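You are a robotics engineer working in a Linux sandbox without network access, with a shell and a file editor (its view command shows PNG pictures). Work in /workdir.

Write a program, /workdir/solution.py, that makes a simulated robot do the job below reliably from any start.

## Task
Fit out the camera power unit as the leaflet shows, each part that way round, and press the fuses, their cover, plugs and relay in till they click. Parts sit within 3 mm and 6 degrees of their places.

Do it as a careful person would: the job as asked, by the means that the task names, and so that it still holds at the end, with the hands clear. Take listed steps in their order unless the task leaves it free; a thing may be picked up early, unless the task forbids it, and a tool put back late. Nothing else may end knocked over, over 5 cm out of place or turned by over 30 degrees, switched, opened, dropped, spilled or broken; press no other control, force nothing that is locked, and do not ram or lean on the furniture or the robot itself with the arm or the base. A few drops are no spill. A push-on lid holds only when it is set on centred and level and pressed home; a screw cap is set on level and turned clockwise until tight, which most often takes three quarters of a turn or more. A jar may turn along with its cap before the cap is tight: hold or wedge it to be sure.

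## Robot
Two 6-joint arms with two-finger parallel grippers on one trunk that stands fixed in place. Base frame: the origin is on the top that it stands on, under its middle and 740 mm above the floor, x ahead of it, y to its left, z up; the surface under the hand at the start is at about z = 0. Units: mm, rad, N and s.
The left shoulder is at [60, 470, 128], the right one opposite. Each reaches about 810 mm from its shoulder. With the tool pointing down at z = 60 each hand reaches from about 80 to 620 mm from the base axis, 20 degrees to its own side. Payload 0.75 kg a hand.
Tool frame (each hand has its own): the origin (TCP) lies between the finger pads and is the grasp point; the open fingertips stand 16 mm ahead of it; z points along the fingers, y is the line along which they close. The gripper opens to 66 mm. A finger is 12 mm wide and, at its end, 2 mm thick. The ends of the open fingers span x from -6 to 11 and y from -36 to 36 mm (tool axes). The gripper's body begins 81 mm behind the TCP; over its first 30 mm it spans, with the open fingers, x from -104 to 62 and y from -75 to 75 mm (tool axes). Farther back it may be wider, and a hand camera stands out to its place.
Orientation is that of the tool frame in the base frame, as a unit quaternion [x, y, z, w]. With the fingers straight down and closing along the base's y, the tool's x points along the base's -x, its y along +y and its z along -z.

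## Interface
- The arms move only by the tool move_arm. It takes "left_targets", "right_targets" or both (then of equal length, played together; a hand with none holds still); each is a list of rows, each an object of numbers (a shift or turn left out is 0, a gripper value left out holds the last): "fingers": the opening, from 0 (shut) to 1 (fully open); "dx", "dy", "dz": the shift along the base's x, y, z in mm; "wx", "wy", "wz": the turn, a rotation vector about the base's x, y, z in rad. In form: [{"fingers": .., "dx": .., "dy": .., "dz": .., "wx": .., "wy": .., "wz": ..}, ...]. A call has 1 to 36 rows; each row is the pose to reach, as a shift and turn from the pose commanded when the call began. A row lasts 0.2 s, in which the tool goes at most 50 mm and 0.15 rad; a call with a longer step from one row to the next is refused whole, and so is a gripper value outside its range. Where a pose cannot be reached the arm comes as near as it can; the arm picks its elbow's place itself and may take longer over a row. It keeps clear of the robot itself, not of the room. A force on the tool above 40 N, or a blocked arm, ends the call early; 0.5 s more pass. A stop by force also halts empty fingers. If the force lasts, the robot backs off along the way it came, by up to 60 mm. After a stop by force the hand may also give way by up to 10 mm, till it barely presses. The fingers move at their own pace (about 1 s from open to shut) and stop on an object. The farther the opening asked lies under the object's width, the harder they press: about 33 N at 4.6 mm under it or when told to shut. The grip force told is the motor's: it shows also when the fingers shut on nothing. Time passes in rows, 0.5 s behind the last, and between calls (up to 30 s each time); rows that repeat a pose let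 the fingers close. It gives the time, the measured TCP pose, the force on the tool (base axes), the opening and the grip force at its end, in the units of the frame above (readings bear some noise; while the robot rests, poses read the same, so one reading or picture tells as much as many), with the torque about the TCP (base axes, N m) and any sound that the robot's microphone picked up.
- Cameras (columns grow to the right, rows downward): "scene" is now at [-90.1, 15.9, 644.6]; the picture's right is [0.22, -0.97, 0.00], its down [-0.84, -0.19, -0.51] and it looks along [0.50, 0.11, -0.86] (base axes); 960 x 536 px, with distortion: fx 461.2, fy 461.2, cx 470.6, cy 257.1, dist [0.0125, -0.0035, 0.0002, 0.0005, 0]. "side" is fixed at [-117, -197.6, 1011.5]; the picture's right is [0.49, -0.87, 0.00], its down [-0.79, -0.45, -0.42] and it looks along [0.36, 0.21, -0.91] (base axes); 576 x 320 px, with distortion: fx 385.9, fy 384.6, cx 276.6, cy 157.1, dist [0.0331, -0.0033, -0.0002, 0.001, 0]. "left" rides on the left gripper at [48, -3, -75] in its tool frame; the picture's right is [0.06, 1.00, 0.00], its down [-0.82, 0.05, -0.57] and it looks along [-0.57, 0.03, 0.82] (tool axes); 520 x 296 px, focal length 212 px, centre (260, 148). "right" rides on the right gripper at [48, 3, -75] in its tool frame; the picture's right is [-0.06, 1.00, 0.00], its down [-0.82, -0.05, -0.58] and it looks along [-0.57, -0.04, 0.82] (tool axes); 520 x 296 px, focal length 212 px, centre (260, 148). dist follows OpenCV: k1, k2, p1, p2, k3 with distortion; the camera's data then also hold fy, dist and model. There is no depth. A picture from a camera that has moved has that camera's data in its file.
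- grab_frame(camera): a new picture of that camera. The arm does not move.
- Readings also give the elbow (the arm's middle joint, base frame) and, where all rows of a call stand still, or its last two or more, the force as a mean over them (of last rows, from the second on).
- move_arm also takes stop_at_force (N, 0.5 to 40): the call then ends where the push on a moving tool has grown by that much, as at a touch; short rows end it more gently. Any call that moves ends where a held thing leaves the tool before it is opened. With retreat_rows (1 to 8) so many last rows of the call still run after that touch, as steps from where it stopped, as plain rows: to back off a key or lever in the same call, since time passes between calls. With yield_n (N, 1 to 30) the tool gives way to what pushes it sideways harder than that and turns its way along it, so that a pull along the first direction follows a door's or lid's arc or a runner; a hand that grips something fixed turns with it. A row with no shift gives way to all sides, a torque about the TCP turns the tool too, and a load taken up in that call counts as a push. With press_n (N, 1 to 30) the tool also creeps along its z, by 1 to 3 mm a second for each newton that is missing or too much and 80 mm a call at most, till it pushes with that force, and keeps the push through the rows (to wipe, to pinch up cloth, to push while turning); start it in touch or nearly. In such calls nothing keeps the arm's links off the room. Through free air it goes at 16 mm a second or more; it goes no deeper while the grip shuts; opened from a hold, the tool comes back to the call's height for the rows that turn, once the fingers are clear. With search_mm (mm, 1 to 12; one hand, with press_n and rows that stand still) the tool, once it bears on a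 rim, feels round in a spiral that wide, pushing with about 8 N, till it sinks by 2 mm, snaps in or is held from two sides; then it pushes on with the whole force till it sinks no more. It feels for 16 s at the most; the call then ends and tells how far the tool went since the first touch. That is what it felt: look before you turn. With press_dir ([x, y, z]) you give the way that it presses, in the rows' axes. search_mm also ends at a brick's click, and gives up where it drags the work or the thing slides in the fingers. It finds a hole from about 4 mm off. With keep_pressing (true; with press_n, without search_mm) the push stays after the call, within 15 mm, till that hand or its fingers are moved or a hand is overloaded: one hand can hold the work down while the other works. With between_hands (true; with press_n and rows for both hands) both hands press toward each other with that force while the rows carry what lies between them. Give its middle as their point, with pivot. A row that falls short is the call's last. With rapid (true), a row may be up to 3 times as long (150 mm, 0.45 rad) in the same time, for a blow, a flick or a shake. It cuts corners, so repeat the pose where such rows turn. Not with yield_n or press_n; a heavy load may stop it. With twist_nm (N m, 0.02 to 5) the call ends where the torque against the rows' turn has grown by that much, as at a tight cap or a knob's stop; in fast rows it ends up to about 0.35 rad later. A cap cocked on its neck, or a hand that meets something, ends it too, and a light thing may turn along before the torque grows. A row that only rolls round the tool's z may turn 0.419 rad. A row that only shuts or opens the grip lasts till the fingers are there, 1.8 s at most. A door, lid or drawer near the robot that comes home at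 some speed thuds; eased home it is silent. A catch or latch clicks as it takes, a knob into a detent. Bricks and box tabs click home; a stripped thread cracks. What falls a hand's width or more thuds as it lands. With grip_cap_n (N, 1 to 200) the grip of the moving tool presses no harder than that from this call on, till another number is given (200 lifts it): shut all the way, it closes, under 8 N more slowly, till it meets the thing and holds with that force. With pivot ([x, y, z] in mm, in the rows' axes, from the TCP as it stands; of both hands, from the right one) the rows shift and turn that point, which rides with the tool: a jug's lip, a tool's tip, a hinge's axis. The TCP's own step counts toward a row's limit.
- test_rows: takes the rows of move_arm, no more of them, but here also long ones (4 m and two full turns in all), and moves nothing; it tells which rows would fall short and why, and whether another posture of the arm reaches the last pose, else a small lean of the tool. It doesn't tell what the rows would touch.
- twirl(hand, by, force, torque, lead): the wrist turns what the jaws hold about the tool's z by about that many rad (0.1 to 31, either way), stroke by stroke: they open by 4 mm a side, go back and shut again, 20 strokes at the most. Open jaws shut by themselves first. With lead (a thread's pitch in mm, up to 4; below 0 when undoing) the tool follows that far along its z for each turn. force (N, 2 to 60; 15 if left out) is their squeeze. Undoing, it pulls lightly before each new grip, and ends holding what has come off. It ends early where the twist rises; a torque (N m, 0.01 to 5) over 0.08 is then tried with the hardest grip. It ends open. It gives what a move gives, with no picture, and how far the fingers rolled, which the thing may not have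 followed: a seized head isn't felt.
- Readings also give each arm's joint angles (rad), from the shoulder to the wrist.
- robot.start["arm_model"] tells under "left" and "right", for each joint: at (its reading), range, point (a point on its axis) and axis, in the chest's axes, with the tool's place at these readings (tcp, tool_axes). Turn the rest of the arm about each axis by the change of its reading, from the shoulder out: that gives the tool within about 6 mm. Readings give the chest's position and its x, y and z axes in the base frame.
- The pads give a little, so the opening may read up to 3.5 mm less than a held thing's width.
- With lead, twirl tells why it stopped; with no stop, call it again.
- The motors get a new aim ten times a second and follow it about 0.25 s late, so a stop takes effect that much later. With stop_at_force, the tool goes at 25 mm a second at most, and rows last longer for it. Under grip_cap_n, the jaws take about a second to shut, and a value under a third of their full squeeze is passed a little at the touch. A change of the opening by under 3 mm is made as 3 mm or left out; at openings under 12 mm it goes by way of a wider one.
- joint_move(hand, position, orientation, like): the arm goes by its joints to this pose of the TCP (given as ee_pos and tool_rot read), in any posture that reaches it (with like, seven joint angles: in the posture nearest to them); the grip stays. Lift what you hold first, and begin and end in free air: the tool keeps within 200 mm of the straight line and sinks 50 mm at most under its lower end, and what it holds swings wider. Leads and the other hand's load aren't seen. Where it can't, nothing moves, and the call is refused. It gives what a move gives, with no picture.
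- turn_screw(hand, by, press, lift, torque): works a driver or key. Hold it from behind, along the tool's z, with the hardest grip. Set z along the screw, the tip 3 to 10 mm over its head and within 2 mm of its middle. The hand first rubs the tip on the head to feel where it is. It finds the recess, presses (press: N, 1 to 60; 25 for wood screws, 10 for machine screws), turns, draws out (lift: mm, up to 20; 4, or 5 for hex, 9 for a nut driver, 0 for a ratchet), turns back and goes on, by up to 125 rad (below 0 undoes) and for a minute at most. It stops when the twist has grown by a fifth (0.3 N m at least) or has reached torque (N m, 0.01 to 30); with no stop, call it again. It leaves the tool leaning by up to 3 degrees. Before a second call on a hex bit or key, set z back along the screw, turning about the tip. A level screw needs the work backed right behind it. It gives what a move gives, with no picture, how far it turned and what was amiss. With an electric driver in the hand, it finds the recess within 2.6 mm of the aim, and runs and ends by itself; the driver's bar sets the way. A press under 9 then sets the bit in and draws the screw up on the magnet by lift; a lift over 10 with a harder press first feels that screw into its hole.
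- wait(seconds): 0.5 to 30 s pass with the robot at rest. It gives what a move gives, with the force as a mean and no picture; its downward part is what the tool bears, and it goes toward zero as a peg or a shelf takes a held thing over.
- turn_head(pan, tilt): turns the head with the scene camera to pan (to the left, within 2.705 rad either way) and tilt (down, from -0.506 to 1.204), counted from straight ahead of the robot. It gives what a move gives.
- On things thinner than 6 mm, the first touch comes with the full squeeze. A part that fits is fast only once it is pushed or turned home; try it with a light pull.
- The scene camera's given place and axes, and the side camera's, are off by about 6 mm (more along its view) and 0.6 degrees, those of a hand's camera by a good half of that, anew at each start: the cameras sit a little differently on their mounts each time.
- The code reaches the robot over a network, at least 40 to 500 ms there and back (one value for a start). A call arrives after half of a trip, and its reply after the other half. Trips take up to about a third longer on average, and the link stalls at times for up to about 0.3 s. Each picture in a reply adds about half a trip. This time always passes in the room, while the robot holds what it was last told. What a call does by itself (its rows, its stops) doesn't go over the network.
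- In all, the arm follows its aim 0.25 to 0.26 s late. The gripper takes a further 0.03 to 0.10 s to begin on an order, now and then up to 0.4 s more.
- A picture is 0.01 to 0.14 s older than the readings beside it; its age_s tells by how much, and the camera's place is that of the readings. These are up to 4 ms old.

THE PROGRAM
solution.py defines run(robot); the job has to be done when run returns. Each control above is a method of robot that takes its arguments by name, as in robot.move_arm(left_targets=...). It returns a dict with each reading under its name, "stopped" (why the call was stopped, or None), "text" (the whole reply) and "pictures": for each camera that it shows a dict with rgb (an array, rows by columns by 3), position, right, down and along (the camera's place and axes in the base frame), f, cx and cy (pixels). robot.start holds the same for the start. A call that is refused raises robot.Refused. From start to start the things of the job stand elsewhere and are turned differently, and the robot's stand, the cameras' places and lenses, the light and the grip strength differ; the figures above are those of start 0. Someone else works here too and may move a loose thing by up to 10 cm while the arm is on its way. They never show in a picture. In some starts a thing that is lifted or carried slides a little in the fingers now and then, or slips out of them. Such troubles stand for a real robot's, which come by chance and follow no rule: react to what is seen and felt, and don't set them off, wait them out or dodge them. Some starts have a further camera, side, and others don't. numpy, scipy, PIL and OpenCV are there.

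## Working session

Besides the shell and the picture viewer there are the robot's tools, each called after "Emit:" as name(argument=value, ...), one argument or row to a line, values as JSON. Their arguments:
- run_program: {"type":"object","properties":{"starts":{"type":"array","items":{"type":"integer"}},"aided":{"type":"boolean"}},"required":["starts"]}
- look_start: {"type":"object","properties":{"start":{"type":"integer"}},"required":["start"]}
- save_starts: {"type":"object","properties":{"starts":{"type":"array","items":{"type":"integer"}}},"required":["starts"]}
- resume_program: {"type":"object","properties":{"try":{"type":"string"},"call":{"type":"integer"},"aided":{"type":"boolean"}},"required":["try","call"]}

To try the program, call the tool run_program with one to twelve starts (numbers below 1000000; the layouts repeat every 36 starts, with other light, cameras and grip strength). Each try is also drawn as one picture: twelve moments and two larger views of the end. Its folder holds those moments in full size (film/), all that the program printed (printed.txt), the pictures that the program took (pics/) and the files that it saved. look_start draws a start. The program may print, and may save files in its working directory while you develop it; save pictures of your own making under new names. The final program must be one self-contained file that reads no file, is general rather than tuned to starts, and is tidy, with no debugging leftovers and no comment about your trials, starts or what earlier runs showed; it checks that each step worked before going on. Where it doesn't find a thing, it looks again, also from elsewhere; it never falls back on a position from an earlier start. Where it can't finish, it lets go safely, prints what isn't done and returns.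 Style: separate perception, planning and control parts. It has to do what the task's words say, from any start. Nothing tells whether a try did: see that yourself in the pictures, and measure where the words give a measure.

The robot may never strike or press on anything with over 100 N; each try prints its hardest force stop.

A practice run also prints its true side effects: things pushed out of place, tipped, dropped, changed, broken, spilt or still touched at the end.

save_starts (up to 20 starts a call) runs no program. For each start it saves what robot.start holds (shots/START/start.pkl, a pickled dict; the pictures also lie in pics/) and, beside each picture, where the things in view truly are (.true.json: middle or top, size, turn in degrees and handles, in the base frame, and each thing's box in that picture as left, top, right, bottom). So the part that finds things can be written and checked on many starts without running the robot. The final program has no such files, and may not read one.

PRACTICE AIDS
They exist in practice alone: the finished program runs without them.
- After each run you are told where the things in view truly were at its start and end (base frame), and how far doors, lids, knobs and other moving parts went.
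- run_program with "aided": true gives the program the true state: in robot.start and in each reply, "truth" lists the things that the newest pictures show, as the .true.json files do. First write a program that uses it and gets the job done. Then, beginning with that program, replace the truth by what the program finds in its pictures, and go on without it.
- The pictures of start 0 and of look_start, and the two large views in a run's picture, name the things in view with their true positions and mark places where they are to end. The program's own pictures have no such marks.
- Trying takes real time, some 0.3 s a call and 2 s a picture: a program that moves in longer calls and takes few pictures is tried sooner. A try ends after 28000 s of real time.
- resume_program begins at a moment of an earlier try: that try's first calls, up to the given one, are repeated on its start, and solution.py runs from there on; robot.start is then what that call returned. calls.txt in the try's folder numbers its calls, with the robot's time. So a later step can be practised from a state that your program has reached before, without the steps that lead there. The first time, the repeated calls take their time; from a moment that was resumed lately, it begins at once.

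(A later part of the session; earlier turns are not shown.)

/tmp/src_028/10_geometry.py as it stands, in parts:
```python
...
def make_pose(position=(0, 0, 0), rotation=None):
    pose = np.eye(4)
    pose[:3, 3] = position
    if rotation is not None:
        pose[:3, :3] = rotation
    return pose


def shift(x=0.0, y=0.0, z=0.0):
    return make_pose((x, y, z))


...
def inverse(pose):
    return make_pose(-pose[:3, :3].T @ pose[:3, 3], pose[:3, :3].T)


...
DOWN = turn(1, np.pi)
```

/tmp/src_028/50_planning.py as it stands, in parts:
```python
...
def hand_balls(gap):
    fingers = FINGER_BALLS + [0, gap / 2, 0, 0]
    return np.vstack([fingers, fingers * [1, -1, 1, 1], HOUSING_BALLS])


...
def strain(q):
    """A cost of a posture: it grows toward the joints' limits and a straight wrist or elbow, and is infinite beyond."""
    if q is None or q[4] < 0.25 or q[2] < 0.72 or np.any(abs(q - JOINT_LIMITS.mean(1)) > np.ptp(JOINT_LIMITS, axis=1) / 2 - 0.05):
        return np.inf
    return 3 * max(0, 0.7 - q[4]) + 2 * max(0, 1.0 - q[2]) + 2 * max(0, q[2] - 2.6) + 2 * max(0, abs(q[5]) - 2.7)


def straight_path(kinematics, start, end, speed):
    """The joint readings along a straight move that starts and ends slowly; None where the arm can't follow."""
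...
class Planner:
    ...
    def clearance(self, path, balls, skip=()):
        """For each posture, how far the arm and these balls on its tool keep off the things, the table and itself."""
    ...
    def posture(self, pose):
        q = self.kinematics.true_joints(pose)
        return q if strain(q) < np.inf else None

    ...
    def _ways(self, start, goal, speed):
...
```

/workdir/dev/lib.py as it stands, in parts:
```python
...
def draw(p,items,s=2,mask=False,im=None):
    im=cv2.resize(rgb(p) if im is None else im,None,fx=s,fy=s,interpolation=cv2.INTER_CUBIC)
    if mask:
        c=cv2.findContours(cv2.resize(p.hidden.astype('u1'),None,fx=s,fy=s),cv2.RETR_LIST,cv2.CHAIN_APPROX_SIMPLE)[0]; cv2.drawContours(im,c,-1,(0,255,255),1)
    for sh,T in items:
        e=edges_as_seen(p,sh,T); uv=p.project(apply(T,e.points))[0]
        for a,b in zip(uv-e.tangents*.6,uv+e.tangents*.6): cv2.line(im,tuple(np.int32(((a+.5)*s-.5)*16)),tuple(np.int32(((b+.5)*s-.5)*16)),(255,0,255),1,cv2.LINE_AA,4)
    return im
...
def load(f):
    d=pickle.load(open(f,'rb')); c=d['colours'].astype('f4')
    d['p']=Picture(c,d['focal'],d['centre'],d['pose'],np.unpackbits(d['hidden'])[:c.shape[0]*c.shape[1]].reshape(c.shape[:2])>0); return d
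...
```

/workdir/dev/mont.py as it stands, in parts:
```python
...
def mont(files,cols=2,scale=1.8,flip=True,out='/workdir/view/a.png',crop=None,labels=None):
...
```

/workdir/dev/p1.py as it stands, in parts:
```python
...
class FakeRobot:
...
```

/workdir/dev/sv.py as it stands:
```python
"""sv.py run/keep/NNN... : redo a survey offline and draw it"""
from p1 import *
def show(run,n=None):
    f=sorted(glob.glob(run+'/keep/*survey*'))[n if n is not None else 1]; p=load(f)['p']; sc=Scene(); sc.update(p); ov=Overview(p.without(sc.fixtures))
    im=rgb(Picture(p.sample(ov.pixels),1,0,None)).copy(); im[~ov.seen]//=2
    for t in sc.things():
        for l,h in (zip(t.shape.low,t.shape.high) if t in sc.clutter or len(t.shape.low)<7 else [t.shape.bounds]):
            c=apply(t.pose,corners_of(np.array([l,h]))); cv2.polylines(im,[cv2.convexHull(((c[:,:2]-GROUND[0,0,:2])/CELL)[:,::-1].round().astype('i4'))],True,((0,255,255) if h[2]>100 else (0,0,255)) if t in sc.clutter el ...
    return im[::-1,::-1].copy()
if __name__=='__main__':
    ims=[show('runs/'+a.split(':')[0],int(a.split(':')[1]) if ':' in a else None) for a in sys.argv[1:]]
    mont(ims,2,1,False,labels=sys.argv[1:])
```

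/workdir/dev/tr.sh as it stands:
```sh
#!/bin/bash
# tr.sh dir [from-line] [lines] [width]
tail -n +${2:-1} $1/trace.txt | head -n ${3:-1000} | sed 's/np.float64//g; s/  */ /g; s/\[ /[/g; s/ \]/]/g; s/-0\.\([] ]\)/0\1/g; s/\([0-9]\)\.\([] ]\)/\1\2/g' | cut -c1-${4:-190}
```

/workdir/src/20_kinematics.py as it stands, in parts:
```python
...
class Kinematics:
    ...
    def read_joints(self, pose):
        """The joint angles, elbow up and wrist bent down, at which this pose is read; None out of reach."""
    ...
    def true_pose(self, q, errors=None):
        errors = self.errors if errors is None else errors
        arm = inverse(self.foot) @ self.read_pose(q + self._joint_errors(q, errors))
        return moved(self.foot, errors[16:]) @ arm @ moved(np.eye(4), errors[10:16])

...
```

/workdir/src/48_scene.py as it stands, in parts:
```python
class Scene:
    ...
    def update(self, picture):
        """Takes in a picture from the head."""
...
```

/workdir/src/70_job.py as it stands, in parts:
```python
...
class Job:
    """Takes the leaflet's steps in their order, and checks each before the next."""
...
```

```bash
cd /workdir && cat > dev/t1.py <<'E'
from sv import *
a=show('runs/029_start13',1); d=load('runs/029_start13/keep/002_survey.pkl')
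b=draw(d['p'],[],1)
mont([a,b],2,1,False,labels=['map','pic'])
for t in d['truth']: print(t['name'],t['centre'],t.get('yaw'))
E
python3 dev/t1.py
```

```text
  spotted fuse 85 (408 376) batt 85 (266 298) supp 65 (40 399) rela 93 (368 273) plug 93 (435 3) red  91 (211 -137) purp 91 (150 -239) plug 90 (150 10) plug 84 (374 -64) plug 83 (72 -74) oran 80 (129 -35) pink 75 (200 -185)
supply module [45.0, 310.0, 17.0] -86.0
backup battery [272.0, 303.0, 26.0] -18.0
purple fuse [160.0, -237.0, 3.0] 150.0
pink fuse [210.0, -183.0, 3.0] 90.0
orange fuse [138.0, -32.0, 3.0] -165.0
red fuse [220.0, -134.0, 3.0] 26.0
output plug [158.0, 13.0, 6.0] -115.0
output plug [443.0, 9.0, 6.0] 27.0
output plug [80.0, -72.0, 6.0] 43.0
output plug [381.0, -59.0, 9.0] 69.0
blue relay [374.0, 278.0, 14.0] -84.0
fuse cover [412.0, 380.0, 14.0] -157.0
power unit chassis [313.0, 100.0, 11.0] -90.0
power board [296.0, -464.0, 21.0] -90.0
diode ring [380.0, -464.0, 19.0] -90.0
sensor board [296.0, -376.0, 23.0] -90.0
```

View /workdir/view/a.png

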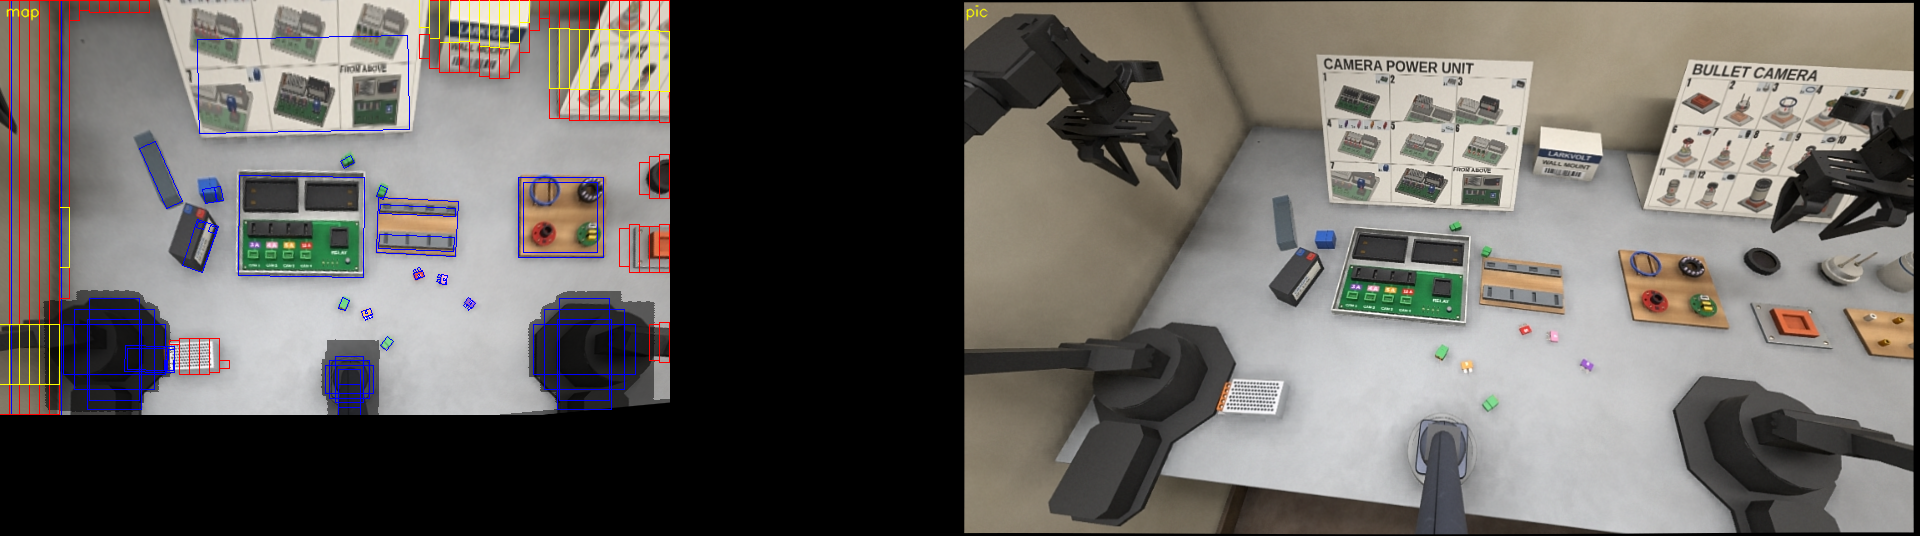

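```bash
cd /workdir && tail -n 8 runs/029_start13/calls.txt | cut -c1-250; ls runs/029_start13/ runs/029_start13/pics | tail -12; cat runs/029_start13/pics/$(ls runs/029_start13/pics | grep left.json | tail -1)
```

```text
25 63.3 s grab_frame
26 70.1 s move_arm
27 70.3 s grab_frame
28 91.5 s move_arm
29 93.0 s move_arm
30 93.1 s grab_frame
31 124.4 s turn_head
32 124.5 s grab_frame
028_left.json
028_left.png
031_left.json
031_left.png
033_left.json
033_left.png
036_left.json
036_left.png
040_left.json
040_left.png
043_scene.json
043_scene.png
{"position": [-29.2, 404.7, 283.5], "right": [0.0591, -0.9943, 0.0892], "down": [-0.9858, -0.0721, -0.1517], "along": [0.1573, -0.0789, -0.9843], "f": 211.6, "cx": 260.0, "cy": 148.0, "age_s": 0.048}
```

```bash
cd /workdir && cat > dev/t1.py <<'E'
from p1 import *
VERBOSE[0]=False
j=Job(FakeRobot(13)); sc=j.scene; sc.update(load('runs/029_start13/keep/002_survey.pkl')['p'])
s=json.load(open('runs/029_start13/pics/040_left.json'))
arm=j.left; k=arm.kinematics
cam=make_pose(s['position'],Rotation.from_matrix(np.c_[s['right'],s['down'],s['along']]).as_matrix())
q=k.read_joints(cam@inverse(k.read_mount)); print(q,strain(q),k.true_pose(q))
pl=j.cell.planners['left']; balls=hand_balls(66)
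print(pl.clearance([q],balls))
goal=pl.posture(shift(300,470,250)@DOWN); print(goal)
n=0
for path in pl._ways(q,goal,34):
    n+=1; print(len(path),pl.clearance(path,balls).round(0)[::2])
    if n>6: break
print(n, straight_path(k,k.true_pose(q),k.true_pose(q),20))
E
python3 dev/t1.py
```

```text
[ 2.83 -0.41  2.28 -0.26  2.01 -0.29] 0 [[  0.72   0.02   0.69 -12.53]
 [  0.05  -1.    -0.02 397.49]
 [  0.69   0.05  -0.72 198.  ]
 [  0.     0.     0.     1.  ]]
[16.23]
[-0.   -0.39  1.9  -0.    1.64 -0.  ]
40 [ 16.  14.   7.  -3. -16. -31. -45. -57. -65. -66. -61. -50. -34. -16.   2.  19.  30.  30.  23.  19.]
40 [ 16.  14.   7.  -3. -16. -31. -45. -57. -65. -66. -61. -50. -34. -16.   2.  19.  30.  30.  23.  19.]
40 [ 16.  14.   7.  -3. -16. -31. -45. -57. -65. -66. -61. -50. -34. -16.   2.  19.  30.  30.  23.  19.]
40 [ 16.  14.   7.  -3. -16. -31. -45. -57. -65. -66. -61. -50. -34. -16.   2.  19.  30.  30.  23.  19.]
40 [ 16.  14.   7.  -3. -16. -31. -45. -57. -65. -66. -61. -50. -34. -16.   2.  19.  30.  30.  23.  19.]
40 [ 16.  14.   7.  -3. -16. -31. -45. -57. -65. -66. -61. -50. -34. -16.   2.  19.  30.  30.  23.  19.]
40 [ 16.  14.   7.  -3. -17. -31. -46. -58. -65. -66. -61. -50. -34. -16.   2.  19.  30.  30.  23.  19.]
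7 [array([ 2.83, -0.41,  2.28, -0.26,  2.01, -0.29])]
```

```bash
cd /workdir && dev/tr.sh runs/029_start5 1 4000 170 | awk '/CHECKPOINT.*fit red/{f=1} f' | grep -v 'spotted\|    chassis\| chassis [01]' | head -n 95
```

```text
 747 299 65 CHECKPOINT 299 fit red fuse
 751 302 66 chassis from the head 0.96 217 [-0.1 -0.1 0 0 0 0]
 765 306 66 located red fuse left score 0.7 lead 0.06 tint 0.96 0.71 41 [454 -32.3 1.6] [-1 0 0] was [452.9 -31.2 2.5]
 776 311 68 located red fuse right score 0.58 lead 0.02 tint 0.58 0.75 40 [454.5 -31.6 3.5] [-1 0 0] was [454 -32.3 1.6]
 781 313 68 located red fuse right score 0.6 lead 0.04 tint 0.71 0.74 63 [454.5 -31.6 3.5] [-1 0 0] was [454 -32.3 1.6]
 781 313 71 pick red fuse right cost 1.95 gap 33.0 depth 4.7 width 19.0 [0.3 0 -1] staged
 785 315 71 above 0.84 [0.1 -0.1 -0.1 -0.1 0.1 -0.2] ev 0.58
 788 318 72 down -0.7 [-0.9 -0.5 -1 -0.1 0.2 0] [-9.2 -10.1 5.4]
 791 319 72 shut 17.9 [0.8 0.6 -1.1 0.4 -0.1 -0.1]
 793 321 72 held 17.9 [-0.9 -0.1 0.6 0.1 0.1 -0.2] ev 0.45
 812 325 73 held 17.9 [-0.2 0 0.1 0 -0.1 0] ev 0.66
 833 334 74 located red fuse left score 0.65 lead 0.05 tint 0.9 0.74 43 [139 120.2 2.3] [-1 0 0] was [140 120 2.6]
 833 334 76 pick red fuse left cost 1.31 gap 33.0 depth 4.7 width 19.0 [-0.4 0.7 -0.6] 
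 837 336 76 above 0.89 [0.1 0.3 0.2 -0.3 0.2 -0.3] ev 0.68
 840 339 77 down -0.7 [0 -0.4 -0.2 -0.1 0.1 0] [-6.7 19.6 3.1]
 841 340 77 shut 17.9 [-0.2 -1.2 -0.4 -0.3 0.1 0.2]
 844 342 77 held 17.9 [-0.8 0.1 0.8 -0.1 -0.1 0] ev 0.61
 856 344 78 CHECKPOINT 344 insert red fuse
 857 345 78 held 17.9 [-0.2 0 -0.2 0 -1 0] ev 0.51
 857 345 79 off seat [0.5 1.2 25.1 -0.9 -0.2 -0.1] [2.7 -4.7 5.9] TRUE [0 1 25.8] y-90 t1
 860 347 79 held 17.9 [0 0 -0.1 0 -0.4 0] ev 0.51
 860 347 80 off seat [-0.3 0.1 15.3 0.9 0.2 0.1] [-9 17.1 1.3] TRUE [-1 0 16.8] y-90 t2
 862 348 80 lined up 13.0 [-0.5 -0.1 12.8 0.3 0.1 -0.1]
 866 351 80 lowered 3.0 [0.2 0.2 4.9 0 -0.1 0] [-2.3 3.2 8.6]
 868 352 80 push 6 [0.1 0.1 4.2 0 -0.1 0] [0.2 -0.7 11.4] [0 0]
 871 353 80 push 11 [0.3 0.4 1.9 0.1 -0.2 -0.1] [6.3 -9.6 16] [-0.1 -0.1]
 873 354 80 TEXT heard: snap
 873 354 80 push 16 [0.2 0.4 -1.9 0 0 -0.2] [5.8 -10.1 21.2] [-0.2 -0.3]
 874 355 80 held 17.9 [0.2 0 0.1 0 0.1 0.1] ev 0.46
 874 355 81 off seat [-0.2 0.9 -1.8 0.5 0 -0.3] [5.8 -10.1 21.2] TRUE [0 0 -0.1] y-91 t2
 883 360 81 inspect red fuse [-0.1 -0.1 0 -0.8 -0.2 -0.9] ev [49 50 29 44] TRUE [0 0 -0.1] y-91 t2
 889 366 82 push 6 [0.1 -0.9 -0.4 -0.1 -0.1 0.1] [4.4 -4.1 10.6] [0 0]
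 891 367 82 push 11 [0.2 -0.9 -0.7 -0.2 -0.1 0.1] [8.3 -9.2 17.9] [0 0.5]
 895 370 82 inspect red fuse [-0.1 0.9 2.8 -0.9 -0.5 -0.7] ev [53 53 53 29] TRUE [0 0 -0.1] y-91 t1
 900 376 83 push 6 [-1.4 1.2 -0.9 0.5 0.5 -0.1] [0.1 -1 5.5] [0 0]
 902 377 83 push 11 [-1.3 0.8 -1.2 0.2 0.4 0] [6 -7.7 20.3] [0.7 -0.6]
 906 380 83 inspect red fuse [-0.5 0.9 3 -0.8 0.5 -0.9] ev [51 51 52 44] TRUE [0 0 -1.1] y-91 t0
 906 380 84 pick red fuse left cost 1.66 gap 33.0 depth 7.0 width 19.0 [0 0.5 -0.9] 
 909 382 84 above 1.0 [0 -1.4 0.1 0.1 0 0] ev 0.71
 911 385 85 down -0.7 [0 -0.8 -0.5 -0.2 -0.1 -0.2] [2.1 -3.9 5]
 912 386 85 shut 17.9 [0.5 0.4 -1 -0.1 0 0]
 915 387 85 TEXT heard: pop
 916 388 85 held 17.9 [-1.2 -0.1 0.1 0 0.5 0.1] ev 0.63
 918 389 86 CHECKPOINT 389 insert red fuse
 918 390 86 held 17.9 [-0.1 0 0.1 0 0 0.1] ev 0.62
 918 390 87 off seat [0.5 0.3 23.9 -0.3 -0.3 0] [-1.9 1.2 4.7] TRUE [1 0 20.8] y-90 t1
 921 392 87 held 17.9 [0.1 0 0.2 0 0.4 0] ev 0.63
 921 392 88 off seat [0.2 1.3 15.4 0.6 0 0] [2.6 -2.8 5.4] TRUE [0 1 12.8] y-90 t1
 926 395 88 lined up 11.0 [-0.2 -0.3 11.3 0 0 -0.2]
 931 398 88 lowered 3.0 [-0.2 -0.6 7.8 0 -0.1 0.1] [0.9 -4.7 11.5]
 933 399 88 push 6 [-0.2 -0.6 7.4 0 0 -0.2] [0 -3.5 12.1] [0 0]
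 936 400 88 push 11 [-0.2 -0.5 6.5 -0.1 0 -0.1] [-1.5 2.4 14.4] [0.1 0.3]
 938 401 88 TEXT heard: snap
 938 401 88 push 16 [-0.2 -0.3 1.7 0.2 0.2 -0.2] [3.9 -6.8 17] [0.2 0.5]
 939 402 88 held 17.9 [0.1 0 0.3 0 0.9 0] ev 0.67
 939 402 89 off seat [-0.4 -0.2 1.6 0.7 0.1 -0.3] [3.9 -6.8 17] TRUE [0 0 -1.1] y-90 t0
 945 405 89 TROUBLE it did not sit right
 951 409 90 chassis from the head 0.97 213 [0 -0.4 0 0 0 0]
 954 409 90 CHECKPOINT 409 fit red fuse
 960 411 90 inspect red fuse [-0.6 0.8 2.6 -0.5 0.5 -0.3] ev [53 53 54 45] TRUE [0 0 -0.1] y-90 t0
 965 417 91 push 6 [-1.2 1.9 -0.9 0.5 0.3 0.2] [1.8 -1.2 6.9] [0 0]
 966 418 91 push 11 [-1.2 1.7 -1.1 0.4 0.3 0.2] [0.5 -1.9 18.8] [0.6 -1]
 970 421 91 inspect red fuse [-0.3 0.6 2.2 -0.5 0.5 0] ev [50 50 51 45] TRUE [0 0 -1.1] y-90 t0
 970 421 92 CHECKPOINT 421 check supply
 974 423 92 inspect supply [-0.2 -0.1 0 -0.1 1.1 0] ev [79 79 79 3] TRUE [-0.1 -0.1 0.2] y-90 t0
 974 423 93 CHECKPOINT 423 check battery
 976 425 93 inspect battery [-1 -0.3 -0.7 -1.5 1.5 -0.5] ev [53 53 53 42] TRUE [-0.1 1 -0.1] y-90 t0
 976 425 94 CHECKPOINT 425 check purple fuse
 979 427 94 inspect purple fuse [-0.1 0.4 0.5 1.6 0.3 0.2] ev [57 57 57 44] TRUE [0 0 -0.1] y-89 t0
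 983 433 95 push 6 [-0.4 1.3 -0.6 0.2 0.2 0.2] [2.6 -2.2 9.2] [0 0]
 985 434 95 push 11 [-0.3 1.3 -0.8 0.1 0.1 0.2] [4.6 -3.6 18] [0.2 -0.6]
 986 435 95 push 16 [-0.4 1.4 -0.9 0 0.1 0.2] [1.6 -2 20.5] [0.4 -1.3]
 987 436 95 push 21 [-0.4 1.4 -0.9 0.1 0 0.1] [0.3 1.2 21.8] [0.6 -2]
 989 437 95 push 26 [-0.5 1.2 -1 0.3 -0.1 0.1] [0 2.4 28.8] [0.8 -2.7]
 992 440 95 inspect purple fuse [-0.2 0.1 0.5 0.4 0.3 -0.1] ev [63 63 63 43] TRUE [0 0 -0.1] y-89 t1
 995 446 96 push 6 [-0.3 0.7 -0.6 0.1 0 0] [5.3 -2.8 9.1] [0 0]
 997 447 96 push 11 [-0.3 0.8 -0.7 0.1 0 0] [1.5 0.2 12.9] [0.1 -0.4]
 998 448 96 push 16 [-0.3 0.8 -0.8 0.1 0 0] [5.8 -5.5 21.4] [0.3 -0.8]
 999 449 96 push 21 [-0.3 0.8 -0.9 0.1 0 0.1] [2.2 -2.2 23.1] [0.4 -1.2]
1001 450 96 push 26 [-0.4 0.7 -1 0.2 0 0.2] [2.6 0.7 29.5] [0.6 -1.6]
1003 453 96 inspect purple fuse [0 0 1.2 0.8 0 0.4] ev [56 56 56 42] TRUE [0 0 -0.1] y-89 t1
1003 453 97 CHECKPOINT 453 check pink fuse
1005 455 97 inspect pink fuse [-0.3 0.8 0.2 2 0.5 0.1] ev [60 60 60 40] TRUE [0 0 -0.1] y-90 t1
1009 461 98 push 6 [0.2 0.9 -1 0.1 0.1 0.1] [0.3 0.4 10.3] [0 0]
1010 462 98 push 11 [0.3 0.8 -1.1 0.1 0 0.1] [1.2 0 14] [-0.1 -0.4]
1012 463 98 push 16 [0.3 0.8 -1.3 0.1 0 -0.1] [-2.7 3.1 19.1] [-0.3 -0.8]
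1013 464 98 push 21 [0.2 0.7 -1.4 0.3 -0.3 0.1] [3.8 -2.3 23.3] [-0.4 -1.2]
1014 465 98 push 26 [0.1 0.6 -1.5 0.3 -0.3 0.1] [7.8 -4.1 30.6] [-0.5 -1.6]
1017 468 98 inspect pink fuse [-0.3 0.4 1.2 2 0.6 0.1] ev [61 61 61 39] TRUE [0 0 -0.1] y-90 t1
1021 474 99 push 6 [-0.7 0.9 -1 0.1 0.1 0.1] [-0.9 2.7 6] [0 0]
1023 475 99 push 11 [-0.8 0.7 -1 0.3 -0.1 0.2] [1.9 -0.3 17] [0.4 -0.4]
1024 476 99 push 16 [-0.7 0.6 -1.1 0.1 0 -0.1] [-1.4 0.6 21.5] [0.8 -0.8]
1025 477 99 push 21 [-0.7 0.7 -1.2 0.2 0 -0.1] [-1.6 1.9 25.2] [1.1 -1.1]
1026 478 99 push 26 [-0.7 0.7 -1.3 0.2 0 -0.1] [-3.6 1 28] [1.5 -1.4]
1029 481 99 inspect pink fuse [-0.2 0.7 0.5 2.1 0.4 -0.1] ev [59 59 58 40] TRUE [0 0 -0.1] y-90 t1
```

```bash
cd /workdir && dev/tr.sh runs/029_start5 1 4000 170 | awk '$2>480' | grep -v 'spotted\|    chassis\| chassis [01]\| push\|chassis from' | head -n 75 | cut -c1-150
```

```text
1029 481 99 inspect pink fuse [-0.2 0.7 0.5 2.1 0.4 -0.1] ev [59 59 58 40] TRUE [0 0 -0.1] y-90 t1
1029 481 100 CHECKPOINT 481 check orange fuse
1031 483 100 inspect orange fuse [-0.4 0.4 0.7 2 0.6 0] ev [63 64 29 29] TRUE [0 0 -0.1] y-90 t0
1042 496 101 inspect orange fuse [-0.3 0.4 0.4 1.3 0.4 0.4] ev [63 63 63 27] TRUE [0 0 -0.1] y-90 t1
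1054 509 102 inspect orange fuse [-0.2 0 1.5 1.2 0.3 0.2] ev [63 63 63 27] TRUE [0 0 -0.1] y-90 t1
1055 509 103 pick orange fuse left cost 1.52 gap 33.0 depth 7.0 width 19.0 [0 -0.5 -0.9] 
1056 511 103 above 0.86 [-0.5 0.6 0.1 -0.7 0 -0.2] ev 0.72
1058 514 104 down -0.7 [-0.1 0.3 -0.6 0 0.3 0.2] [3.2 -0.3 6.3]
1059 515 104 shut 17.9 [0.2 0.2 -1.1 -0.1 0 0.1]
1060 516 104 TEXT heard: pop
1061 517 104 held 17.9 [0.2 0.2 0.4 0.1 0.9 -0.2] ev 0.68
1069 519 105 CHECKPOINT 519 insert orange fuse
1069 520 105 held 17.9 [-0.1 -0.1 0.1 -0.1 0.2 0.3] ev 0.6
1070 520 106 off seat [0.9 1 27.3 0.3 -0.4 -0.6] [2.4 -3.4 5.5] TRUE [1 2 25.8] y90 t6
1072 522 106 held 17.9 [-0.2 -0.1 0 0 0 0] ev 0.66
1072 522 107 off seat [-0.2 0.1 15.7 -0.2 -0.2 0.5] [1.1 -2.7 5.3] TRUE [-1 1 13.8] y91 t6
1073 523 107 lined up 13.0 [0 0 12.8 -0.2 0.2 0]
1076 526 107 lowered 3.0 [-0.1 -0.6 3.5 -0.2 0 -0.2] [-5 4.7 4.7]
1078 528 107 TEXT heard: snap
1079 529 107 held 17.9 [0 -0.1 0.2 -0.1 0.7 0.1] ev 0.7
1079 529 108 off seat [-0.1 0.2 1.1 0.3 -0.3 -0.4] [-0.9 1.5 14] TRUE [0 0 -0.1] y89 t1
1082 532 108 TROUBLE it did not sit right
1089 536 109 CHECKPOINT 536 check orange fuse
1092 538 109 inspect orange fuse [-0.2 0.1 1.4 -1.4 -0.2 -0.7] ev [57 58 58 30] TRUE [0 0 -0.1] y89 t1
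1099 548 110 inspect orange fuse [0 0.1 0.9 -0.7 -0.2 -0.7] ev [55 56 56 36] TRUE [0 0 -0.1] y89 t1
1099 548 111 CHECKPOINT 548 check red fuse
1101 550 111 inspect red fuse [-0.6 0.8 2.7 -0.4 0.7 -0.4] ev [55 56 56 44] TRUE [0 0 -0.1] y-90 t0
1113 563 112 inspect red fuse [0 0.5 2 -0.5 -0.1 -0.2] ev [52 51 52 45] TRUE [0 0 -1.1] y-90 t0
1125 576 113 inspect red fuse [-0.7 0.8 2.5 -0.8 0.9 -0.2] ev [52 53 54 44] TRUE [0 0 -0.1] y-90 t1
1125 576 114 pick red fuse left cost 1.65 gap 33.0 depth 7.0 width 19.0 [0 0.6 -0.8] 
1127 578 114 above 0.71 [-0.1 -1.5 -0.2 0.3 0 0.2] ev 0.69
1129 581 115 down -0.7 [-0.8 0.4 -0.5 0.1 0.1 0.3] [2.4 -4.2 4.9]
1130 582 115 shut 17.9 [0.3 1.2 -1.1 0.4 -0.1 0.1]
1132 583 115 TEXT heard: pop
1132 584 115 held 17.9 [-0.8 0.2 -0.7 0 -1.1 -0.1] ev 0.5
1134 585 116 CHECKPOINT 585 insert red fuse
1134 586 116 held 17.9 [-0.1 0.2 -0.1 -0.1 -0.4 -0.1] ev 0.49
1134 586 117 off seat [0.6 1 23.9 -0.5 -0.2 -0.1] [-9.5 16.1 0.7] TRUE [1 2 21.8] y-90 t3
1136 588 117 held 17.9 [-0.1 0.2 -0.1 -0.1 -0.5 -0.1] ev 0.49
1136 588 118 off seat [-1 -1.1 16.1 -0.3 -0.1 -0.1] [-6.9 12.7 2.1] TRUE [-1 0 13.8] y-90 t3
1138 589 118 lined up 13.0 [-0.3 -0.5 12.4 0.1 -0.1 -0.1]
1141 592 118 lowered 3.0 [0 0.2 8.1 -0.1 -0.1 0] [2.5 -5.4 12.8]
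1145 596 118 held 17.9 [-0.1 -0.1 0.1 0.1 -0.4 -0.2] ev 0.43
1146 596 119 off seat [-0.3 1.4 3.5 0.4 0 0.2] [-3 7.1 17.4] TRUE [0 1 1.9] y-89 t7
1149 599 119 TROUBLE it did not sit right
1155 603 120 CHECKPOINT 603 check red fuse
1158 605 120 inspect red fuse [-0.3 -3.7 5.1 -17.9 0.1 0.7] ev [52 55 29 30] TRUE [0 1 1.9] y-89 t6
1159 605 121 pick red fuse left cost 1.65 gap 33.0 depth 7.0 width 19.0 [0 0.4 -0.9] 
1160 607 121 above 0.68 [-0.1 -0.2 0 0.5 0 0] ev 0.5
1162 610 122 down -0.7 [0.4 -0.4 -0.5 0.1 0 0] [2.5 -3.2 6.1]
1163 611 122 shut 17.9 [0.2 -0.4 -1.7 0.1 0.1 -0.4]
1165 613 122 held 17.9 [-0.7 0 0 0 0.2 0] ev 0.41
1167 614 123 CHECKPOINT 614 insert red fuse
1168 615 123 held 17.9 [-0.1 0.1 0.1 0 0.2 -0.2] ev 0.5
1168 615 124 off seat [0.7 -0.2 24.2 -0.4 -0.4 -0.1] [-9.3 16.4 -0.9] TRUE [1 2 23.8] y-90 t12
1170 617 124 held 17.9 [-0.1 0 0.1 0.1 0.2 -0.2] ev 0.54
1170 617 125 off seat [-0.7 0.8 16.2 0.2 -0.1 0.1] [2.6 -3.9 5.1] TRUE [-1 3 15.8] y-90 t12
1176 621 125 lined up 10.5 [-0.5 0.8 10.3 0.2 0 0]
1182 623 125 lowered 5.5 [-0.1 0 9.9 0.2 -0.5 -0.2] [6.4 -14.9 17.5]
1183 624 125 held 17.9 [0.2 0.1 0.2 0 1 -0.1] ev 0.54
1183 624 126 off seat [-0.2 0.1 9.7 1.3 -0.5 -0.3] [6.4 -14.9 17.5] TRUE [0 3 9.9] y-90 t14
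1189 626 126 held 17.9 [0.1 0.2 0.1 0 0.5 -0.1] ev 0.53
1189 626 127 off seat [-0.2 1.2 21.1 1.2 -0.5 -0.4] [-0.6 0.7 -7.8] TRUE [0 4 20.8] y-90 t14
1193 628 127 held 17.9 [-0.1 0.1 0 0.1 0 0] ev 0.47
1193 628 128 off seat [-1.8 0.9 15.5 -0.4 0.3 -0.1] [2.8 -5.8 5.2] TRUE [-2 3 14.8] y-90 t13
1196 631 128 lined up 11.0 [0 -0.5 11.2 -0.2 -0.2 -0.1]
1199 633 128 lowered 5.5 [-0.1 -0.2 9.9 0.1 -0.3 0.3] [-2.5 2 12.4]
1199 634 128 held 17.9 [0.1 0.2 0.2 0 0.7 -0.1] ev 0.59
1199 634 129 off seat [-0.4 0.2 9.7 1.1 -0.4 0.3] [-2.5 2 12.4] TRUE [-1 3 9.9] y-90 t13
1202 636 129 held 17.9 [0.1 0.1 0.1 0 0.5 0] ev 0.51
1202 636 130 off seat [-0.6 0.9 21.2 1 -0.3 0.3] [-1.1 1.7 -7.7] TRUE [-1 4 20.8] y-89 t14
1203 638 130 held 17.9 [-0.1 0.2 0 0 0 -0.1] ev 0.58
1203 638 131 off seat [0.3 -0.2 17.8 -0.5 -0.1 0.2] [4.1 -9.8 2.4] TRUE [0 2 17.8] y-90 t13
1205 640 131 lined up 12.0 [-0.4 0.3 11.7 0.1 0.1 -0.1]
1207 642 131 lowered 5.5 [-0.3 0.1 9.8 0 -0.3 -0.1] [-1.2 -1.2 10.4]
```

```bash
cd /workdir && dev/tr.sh runs/029_start10 1 4000 170 | grep 'TROUBLE\|SLID\|LOOSE\|VERDICT\|stopped\|CHECKPOINT.*fit\|from the head' | head -n 70 | cut -c1-140
```

```text
 0 0 0 CHECKPOINT 0 fit supply
 104 27 2 chassis from the head 0.89 309 [0 0 0 0 0 0]
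 202 58 10 CHECKPOINT 58 fit battery
 209 61 11 chassis from the head 0.88 269 [0.1 -0.1 0 0 0 0.1]
 277 84 17 TEXT the left tool went since the first touch: [-0.8, -0.6, -8.2] | stopped in row 2 (left hand): it sank and bears again, or is 
 290 91 19 CHECKPOINT 91 fit purple fuse
 297 94 20 chassis from the head 0.86 211 [-0.5 0 0 0 0 0.1]
 551 184 36 CHECKPOINT 184 fit pink fuse
 558 187 37 chassis from the head 0.89 208 [0 -0.4 0 0 0 0.2]
 593 199 40 held 17.9 LOOSE [-0.2 -0.3 0.2 0 -0.2 -0.1] ev 0.21
 601 201 41 held 17.9 LOOSE [-0.4 0.1 0.4 -0.1 0 0] ev 0.33
 687 245 51 CHECKPOINT 245 fit orange fuse
 693 248 52 chassis from the head 0.87 198 [-0.1 -0.1 0 0 0 0.1]
 798 309 66 CHECKPOINT 309 fit red fuse
 802 312 67 chassis from the head 0.89 195 [-0.2 -0.1 0 0 0 0]
 980 392 90 CHECKPOINT 392 fit fuse cover
 987 396 91 chassis from the head 0.89 190 [0 0 0 0 0 0]
1048 442 100 CHECKPOINT 442 fit plug
1051 445 101 chassis from the head 0.86 136 [-0.1 0.1 0 0 0 0.1]
1132 508 115 CHECKPOINT 508 fit plug
1138 512 116 chassis from the head 0.87 124 [-0.4 0 0 0 0 0.2]
1186 552 125 CHECKPOINT 552 fit plug
1192 556 126 chassis from the head 0.85 108 [-0.4 -0.2 0 0 0 0.2]
1299 622 142 TROUBLE it is not in its seat
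1307 626 143 chassis from the head 0.85 111 [-0.3 0.4 0 0 0 0.2]
1309 626 143 CHECKPOINT 626 fit plug
1313 628 144 chassis from the head 0.84 108 [0 0 0 0 0 0]
1337 640 147 held 14.3 LOOSE [-0.1 0 -0.2 0 -0.3 -0.1] ev 0.19
1347 643 148 held 14.3 LOOSE [-1.7 0.1 -0.9 0 -0.4 -0.1] ev 0.5
1347 643 149 TROUBLE it has moved in the fingers
1361 648 149 held 14.3 LOOSE [-0.1 0.1 0 0 0 0] ev 0.08
1376 657 151 chassis from the head 0.85 108 [0.1 0.1 0 0 0 0.1]
1378 657 151 CHECKPOINT 657 fit plug
1382 659 152 chassis from the head 0.86 109 [0 0 0 0 0 0]
1419 678 158 TEXT stopped in row 8 (left hand): the force on the tool passed its limit at 40 N (the readings are from after the stop)
1430 679 158 TEXT the left tool went since the first touch: [12.9, 6.3, -15.9] | stopped in row 2 (left hand): it sank and bears again, or i
1461 693 161 TEXT the left tool went since the first touch: [7.0, -5.1, -11.9] | stopped in row 2 (left hand): it sank and bears again, or i
1481 702 163 TROUBLE the chassis is not where it was
1503 718 165 chassis from the head 0.35 50 [-4.1 4.6 0 0 0 0]
1505 718 165 CHECKPOINT 718 fit plug
1508 720 166 chassis from the head 0.88 124 [-0.1 0 0 0 0 0.1]
1565 758 177 TEXT stopped in row 8 (left hand): the force on the tool passed its limit at 40 N (the readings are from after the stop)
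1592 767 180 TEXT stopped in row 6 (left hand): the force on the tool passed its limit at 40 N (the readings are from after the stop)
1613 775 183 TEXT stopped in row 7 (left hand): the force on the tool passed its limit at 40 N (the readings are from after the stop)
1615 776 183 TEXT stopped in row 7 (left hand): the force on the tool passed its limit at 40 N (the readings are from after the stop)
1632 782 185 TEXT stopped in row 8 (left hand): the force on the tool passed its limit at 40 N (the readings are from after the stop)
1634 784 186 TEXT stopped in row 7 (left hand): the force on the tool passed its limit at 40 N (the readings are from after the stop)
1636 785 186 TEXT stopped in row 7 (left hand): the force on the tool passed its limit at 40 N (the readings are from after the stop)
1648 786 186 TEXT the left tool went since the first touch: [-17.4, 0.5, -26.1] | stopped in row 2 (left hand): it sank and bears again, or 
1659 792 187 TROUBLE it does not find its way into its seat
1670 799 187 held 14.3 LOOSE [-1.8 -0.2 -1.3 0.1 -0.4 0.3] ev 0.08
1684 812 189 chassis from the head 0.88 120 [-0.1 -0.1 0 0 0 0.2]
1685 812 189 CHECKPOINT 812 fit plug
1688 814 190 chassis from the head 0.86 120 [0 0 0 0 0 0]
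1722 834 196 TEXT stopped in row 8 (left hand): the force on the tool passed its limit at 40 N (the readings are from after the stop)
1732 835 196 TEXT the left tool went since the first touch: [6.3, 7.2, -8.5] | stopped in row 2 (left hand): it sank and bears again, or is 
1754 844 199 TEXT the left tool went since the first touch: [7.5, 0.3, -16.9] | stopped in row 2 (left hand): it sank and bears again, or is
1774 853 202 TROUBLE the chassis is not where it was
1804 869 204 chassis from the head 0.27 38 [0.6 1.7 0 0 0 0.8]
1807 869 204 CHECKPOINT 869 fit plug
1809 871 205 chassis from the head 0.92 151 [0.1 -0.1 0 0 0 -0.1]
1837 889 211 TEXT stopped in row 7 (left hand): the force on the tool passed its limit at 40 N (the readings are from after the stop)
1840 890 211 TEXT stopped in row 10 (left hand): the force on the tool passed its limit at 40 N (the readings are from after the stop)
1859 895 212 held 14.3 SLID [3.7 0.1 3.5 0 3.4 0] ev 0.39
1859 895 213 TROUBLE it has moved in the fingers
1872 902 213 held 14.3 LOOSE [0 0 0.2 0 0.1 0] ev 0.04
1882 911 215 chassis from the head 0.92 147 [0.3 -0.5 0 0 0 0.1]
1884 911 215 CHECKPOINT 911 fit plug
1886 913 216 chassis from the head 0.92 150 [0 0 0 0 0 0]
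1915 932 222 TEXT stopped in row 6 (left hand): the force on the tool passed its limit at 40 N (the readings are from after the stop)
```

```bash
cd /workdir && dev/tr.sh runs/029_start10 1 4000 200 | awk '$2>=552 && $2<=702' | grep -v '    chassis\| chassis [01]\|chassis from' | cut -c1-165
```

```text
1186 552 124 inspect plug [0 0.2 0.6 0.7 -0.4 0.1] ev [57 54 54 56] TRUE [0 0 -0.1] y89 t0
1186 552 125 CHECKPOINT 552 fit plug
1193 556 126 spotted plug 93 (394 -65) rela 93 (478 14) plug 81 (85 -24)
1209 560 126 located plug left score 0.73 lead 0.25 tint 0.77 0.98 64 [394.2 -66.4 5.9] [-1 0 0] was [394.1 -66 6]
1209 560 128 neighbour 0.92 69 [0.4 0.1 -0.2 -0.3 -0.2 -0.2]
1221 565 128 located plug right score 0.76 lead 0.36 tint 0.93 0.96 68 [393.6 -65.9 6] [-1 0 0.1] was [394.2 -66.4 5.9]
1221 565 130 neighbour 0.91 124 [-0.5 0.2 0.9 0.4 0.5 0.1]
1222 565 130 pick plug right cost 0.62 gap 29.5 depth 10.5 width 15.5 [0 0 -1] staged
1224 567 130 above 1.0 [0.3 0 -0.2 0.2 -0.1 0.2] ev 0.7
1226 570 131 down -0.7 [-0.3 0 -0.6 -0.2 0 0.2] [-5.2 -6.7 3.7]
1227 571 131 shut 14.3 [-0.9 0.5 -0.9 0.2 0.2 0.3]
1228 573 131 held 14.3 [0.5 0 -0.3 0 0.6 0.2] ev 0.6
1235 576 132 held 14.3 [0 -0.1 0 0.1 0.4 0.1] ev 0.57
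1248 585 133 located plug left score 0.73 lead 0.27 tint 0.95 0.95 75 [158.9 -60.8 6] [-1 0 0] was [160 -60 6]
1248 585 135 pick plug left cost 1.91 gap 29.5 depth 10.5 width 15.5 [-0.4 -0.6 -0.7] 
1253 588 135 above 0.88 [-0.3 0.1 -0.5 1.4 0.3 0.8] ev 0.73
1255 591 136 down -0.7 [0.1 0.7 -1.3 0.1 -0.1 -0.1] [-2.8 9 5.8]
1255 592 136 shut 14.3 [-0.8 0.9 -1.2 0.2 0.1 -0.2]
1257 594 136 held 14.3 [-0.1 -0.1 0.1 0.1 0.5 0.1] ev 0.54
1263 596 137 CHECKPOINT 596 insert plug
1264 597 137 held 14.3 [-0.2 0.2 0 0 -0.2 -0.1] ev 0.53
1264 597 138 off seat [0.9 -0.9 21.5 0 0.2 -0.4] [1.3 -3.5 7.2] TRUE [1 -1 19.9] y90 t1
1265 599 138 held 14.3 [-0.2 0.3 0.1 0 -0.2 -0.2] ev 0.52
1265 599 139 off seat [1.1 -0.5 14.3 0.1 -0.2 -0.2] [0.2 -3.5 4.8] TRUE [1 0 12.9] y90 t1
1266 600 139 lined up 10.5 [0.2 -0.3 10.8 -0.1 -0.1 0.3]
1270 603 139 lowered 0.5 [0 -0.5 2.7 -0.2 -0.2 0] [-2 -2.2 10.4]
1272 604 139 push 6 [0 -0.5 2.6 -0.2 -0.3 -0.1] [-0.7 -5.6 12.2] [0 0]
1274 605 139 push 11 [-0.1 -0.4 2.4 0.3 -0.3 -0.6] [-1.6 -2.5 18.1] [0 0.3]
1276 606 139 TEXT heard: snap
1276 606 139 push 16 [-0.4 -0.1 1.5 0.2 -0.1 -0.6] [-1.2 -2.9 21.3] [0 0.5]
1277 607 139 held 14.3 [-0.1 0.1 0.1 0 -0.1 0.1] ev 0.59
1277 607 140 off seat [0.3 0.2 1.7 0.2 -0.2 -0.7] [-1.2 -2.9 21.3] TRUE [0 0 -0.1] y89 t1
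1287 612 140 inspect plug [0.1 0.2 0.9 0.9 0 -0.6] ev [18 45 35 34] TRUE [0 0 -0.1] y90 t0
1294 618 141 push 6 [-0.2 -0.5 -0.1 -0.2 -0.1 0] [0.2 0.8 11.1] [0 0]
1295 619 141 push 11 [-0.2 -0.5 -0.1 -0.2 -0.1 0] [5.4 -9.4 19.2] [0.1 0.3]
1299 622 141 inspect plug [0.4 -0.1 5.8 -0.5 0.7 -0.3] ev [17 33 33 34] TRUE [0 0 -0.1] y90 t0
1299 622 142 TROUBLE it is not in its seat
1309 626 143 spotted rela 93 (478 14) plug 81 (85 -24)
1309 626 143 CHECKPOINT 626 fit plug
1315 628 144 spotted rela 93 (478 14) plug 81 (85 -24)
1328 632 144 located plug left score 0.76 lead 0.28 tint 0.98 0.96 72 [85.7 -24.8 6.8] [-1 0 0] was [85.2 -24.9 6]
1328 632 146 pick plug left cost 0.0 gap 29.5 depth 10.5 width 15.5 [-0.8 0 -0.6] 
1331 634 146 above 0.89 [-0.2 0.2 -0.3 0.3 0 -0.4] ev 0.69
1333 637 147 down -0.7 [0.1 -0.9 0.9 -0.2 0.2 0.1] [3.1 -4.9 5]
1335 638 147 shut 14.3 [0.2 0 -1.5 -0.1 0.2 -0.1]
1337 640 147 held 14.3 LOOSE [-0.1 0 -0.2 0 -0.3 -0.1] ev 0.19
1346 642 148 CHECKPOINT 642 insert plug
1347 643 148 held 14.3 LOOSE [-1.7 0.1 -0.9 0 -0.4 -0.1] ev 0.5
1347 643 149 off seat [0.2 -2.3 23.7 0 -0.2 -0.3] [-0.2 -2.8 8.9] TRUE [0 0 -0.1] y90 t0
1347 643 149 TROUBLE it has moved in the fingers
1361 648 149 held 14.3 LOOSE [-0.1 0.1 0 0 0 0] ev 0.08
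1378 657 151 spotted rela 93 (478 14) plug 91 (138 20)
1378 657 151 CHECKPOINT 657 fit plug
1383 659 152 spotted rela 93 (478 14) plug 91 (139 20) plug 30 (259 146)
1394 663 152 located plug left score 0.69 lead 0.22 tint 0.9 0.88 56 [139.1 20.2 6.6] [-1 0 0] was [139.4 20.3 6]
1394 663 154 pick plug left cost 0.6 gap 29.5 depth 10.5 width 15.5 [-0.7 0 -0.7] 
1399 665 154 above 0.94 [-0.2 0.4 -0.3 0 -0.4 -0.5] ev 0.71
1402 668 155 down -0.7 [-0.3 0.2 0.1 -0.1 0 0] [2.4 -5 5.1]
1403 669 155 shut 14.6 [-1.1 0.5 -0.7 0.1 0.2 0.1]
1405 671 155 held 14.6 [-0.9 0 -0.8 0 -1.1 0.3] ev 0.56
1411 673 156 CHECKPOINT 673 insert plug
1412 674 156 held 14.3 [0.9 0 1.8 0.1 1.3 -0.1] ev 0.55
1413 674 157 off seat [3.8 -1.1 22.6 0.1 -1.8 -0.3] [-1.4 -3.3 11.5] TRUE [0 0 -0.1] y90 t0
1416 676 157 held 14.3 [1 -0.1 1.6 0 1.2 -0.1] ev 0.57
1416 676 158 off seat [4.2 -1.9 22.7 -0.2 -1.5 -0.8] [-2 -7.3 21.3] TRUE [0 0 -0.1] y90 t0
1417 677 158 lined up 10.5 [3.8 -2.6 22.4 -0.8 -1.6 -0.4]
1419 678 158 TEXT stopped in row 8 (left hand): the force on the tool passed its limit at 40 N (the readings are from after the stop)
1419 678 158 lowered 5.5 [3.9 -3.5 22.3 -1.5 -1.5 -0.2] [0.1 3.6 0.4]
1430 679 158 TEXT the left tool went since the first touch: [12.9, 6.3, -15.9] | stopped in row 2 (left hand): it sank and bears again, or is held from two sides
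1430 679 158 felt in [252.6 123.1 43.7] [-0.6 2.5 2]
1431 680 158 settled [252.7 123 43.6] [-1.2 6.1 11.9]
1432 681 158 held 14.3 [1 0.1 1.4 0.1 0.6 -0.1] ev 0.57
1432 681 159 off seat [18.2 0.8 6.6 -3.3 -1.7 0.5] [-1.2 6.1 11.9] TRUE [0 0 -0.1] y90 t0
1437 685 159 held 14.3 [1 0 1.5 0.1 0.8 -0.1] ev 0.56
1437 685 160 off seat [16.6 0.4 11.1 -2.6 -1 0.2] [-1 3.2 -8.6] TRUE [0 0 -0.1] y90 t0
1441 687 160 held 14.3 [0.6 0 0.4 0.1 0.6 -0.1] ev 0.4
1441 687 161 off seat [13.1 4 11.7 -0.2 0.6 1] [15.1 4.8 -6.6] TRUE [0 0 -0.1] y90 t1
1448 691 161 lined up 8.0 [4.4 2.5 9.5 0 -0.5 0.9]
1449 692 161 lowered 5.5 [4.1 2.4 9.2 -0.3 -0.8 0.9] [17.8 6.9 22.5]
1461 693 161 TEXT the left tool went since the first touch: [7.0, -5.1, -11.9] | stopped in row 2 (left hand): it sank and bears again, or is held from two sides
1461 693 161 felt in [243.3 119.8 34.2] [0.5 1.9 0.3]
1463 694 161 settled [242.9 120 34.2] [13.3 7.5 7.6]
1465 695 161 push 6 [1.1 -2.3 -2.9 0.1 0.5 -1.1] [22.8 -5.1 14.9] [0 0]
1466 696 161 push 11 [1 -2.2 -2.9 0.1 0.4 -1.1] [23.5 -5.4 20.7] [-0.6 1.1]
1468 697 161 push 16 [0.9 -2.2 -3 0.1 0.4 -1.1] [23.7 -15.9 24.6] [-1.1 2.2]
1469 698 161 held 14.6 [0.6 0 0.5 0.1 0.6 -0.1] ev 0.36
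1469 698 162 off seat [16.2 0 -3.4 0.4 -0.3 -2.7] [23.7 -15.9 24.6] TRUE [-0.2 0.3 -0.1] y92 t1
1481 702 162 held 14.6 [1 0 1.4 0 0.6 0] ev 0.55
1481 702 163 TROUBLE the chassis is not where it was
```

```bash
cd /workdir && dev/tr.sh runs/029_start6 1 4000 200 | awk '$2>=120 && $2<=142' | grep -v '    chassis\| chassis [01]\|chassis from' | cut -c1-165; echo ...; dev/tr.sh runs/029_start6 1 4000 200 | awk '$2>142' | grep 'TROUBLE\|SLID\|LOOSE\|VERDICT\|stopped\|CHECKPOINT.*fit\|heard' | cut -c1-130 | head -60
```

```text
 372 127 27 calibration 42 [1.4 0.7 0.7 0.9 1.1 1.4 0.9 1.3 0.7]
 374 127 27 calibration 9 [1.2 0.9 0.6 1.1 1.3 1 0.9 1.6 0.8 1]
 374 127 27 calibrated right [-10.4 -4.3 0 0 0 0]
 389 132 27 located purple fuse right score 0.71 lead 0.07 tint 0.91 1.0 53 [78.2 -81 2.8] [-1 0 0] was [78.4 -81.6 3.4]
 389 132 29 pick purple fuse right cost 1.17 gap 33.0 depth 4.7 width 19.0 [0 0 -1] staged
 395 134 29 above 0.97 [0 0.1 0 0.1 -0.3 0.5] ev 0.51
 398 137 30 TEXT right hand out of reach, approached as far as the arm can: row 1 (row 1: the arm would meet the robot's body; short by 3.0 mm and 0.0 rad)
 398 137 30 TROUBLE the hand met something on its way down
...
 419 143 31 CHECKPOINT 143 fit purple fuse
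 493 161 37 TROUBLE the hand met something on its way down
 511 167 38 CHECKPOINT 167 fit purple fuse
 587 185 44 TROUBLE the hand met something on its way down
 607 191 45 CHECKPOINT 191 fit purple fuse
 678 215 52 TEXT heard: thud | stopped in row 15 (right hand): the held thing left the tool
 678 215 52 TROUBLE the arm was stopped on its way
 694 223 53 CHECKPOINT 223 fit purple fuse
 807 285 69 TEXT heard: snap
 809 288 70 CHECKPOINT 288 fit pink fuse
 933 340 84 TEXT heard: snap
 952 356 87 CHECKPOINT 356 fit orange fuse
1044 405 99 TEXT heard: snap
1056 421 102 CHECKPOINT 421 fit red fuse
1129 474 115 TEXT heard: snap
1153 502 124 CHECKPOINT 502 fit fuse cover
1186 529 131 TEXT the left tool went since the first touch: [0.0, -0.1, -5.1] | stopped in row 2 (left hand): it sank and bears ag
1296 633 149 TEXT heard: snap
1300 635 149 TROUBLE it does not find its way into its seat
1333 642 149 TEXT stopped in row 21 (left hand): the force on the tool passed its limit at 40 N (the readings are from after the s
1333 642 149 TROUBLE in clearing the arm was stopped on its way
1358 649 150 CHECKPOINT 649 fit fuse cover
1392 657 154 TROUBLE it is not where it seemed to be
1407 660 155 CHECKPOINT 660 fit fuse cover
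1569 715 179 TROUBLE it is nowhere to be seen
1579 718 180 CHECKPOINT 718 fit fuse cover
1610 734 185 held 33.1 LOOSE [0 -0.3 0.4 -0.1 -0.1 0] ev 0.14
1621 734 186 TROUBLE the arm has no free way
1634 737 186 TEXT stopped in row 11 (left hand): the force on the tool passed its limit at 40 N (the readings are from after the s
1634 737 186 TROUBLE in clearing the arm was stopped on its way
1649 744 187 CHECKPOINT 744 fit fuse cover
1674 753 191 TROUBLE it is not where it seemed to be
1685 756 192 CHECKPOINT 756 fit fuse cover
1833 811 217 TROUBLE it is nowhere to be seen
1844 814 218 CHECKPOINT 814 fit fuse cover
1869 823 222 TROUBLE it is not where it seemed to be
1878 826 223 CHECKPOINT 826 fit fuse cover
2011 881 248 TROUBLE it is nowhere to be seen
2017 884 248 VERDICT BAD 10: purple fuse [0 0 4] y0 t2; pink fuse [0 0 3] y-1 t2; orange fuse [0 0 3] y0 t2
```

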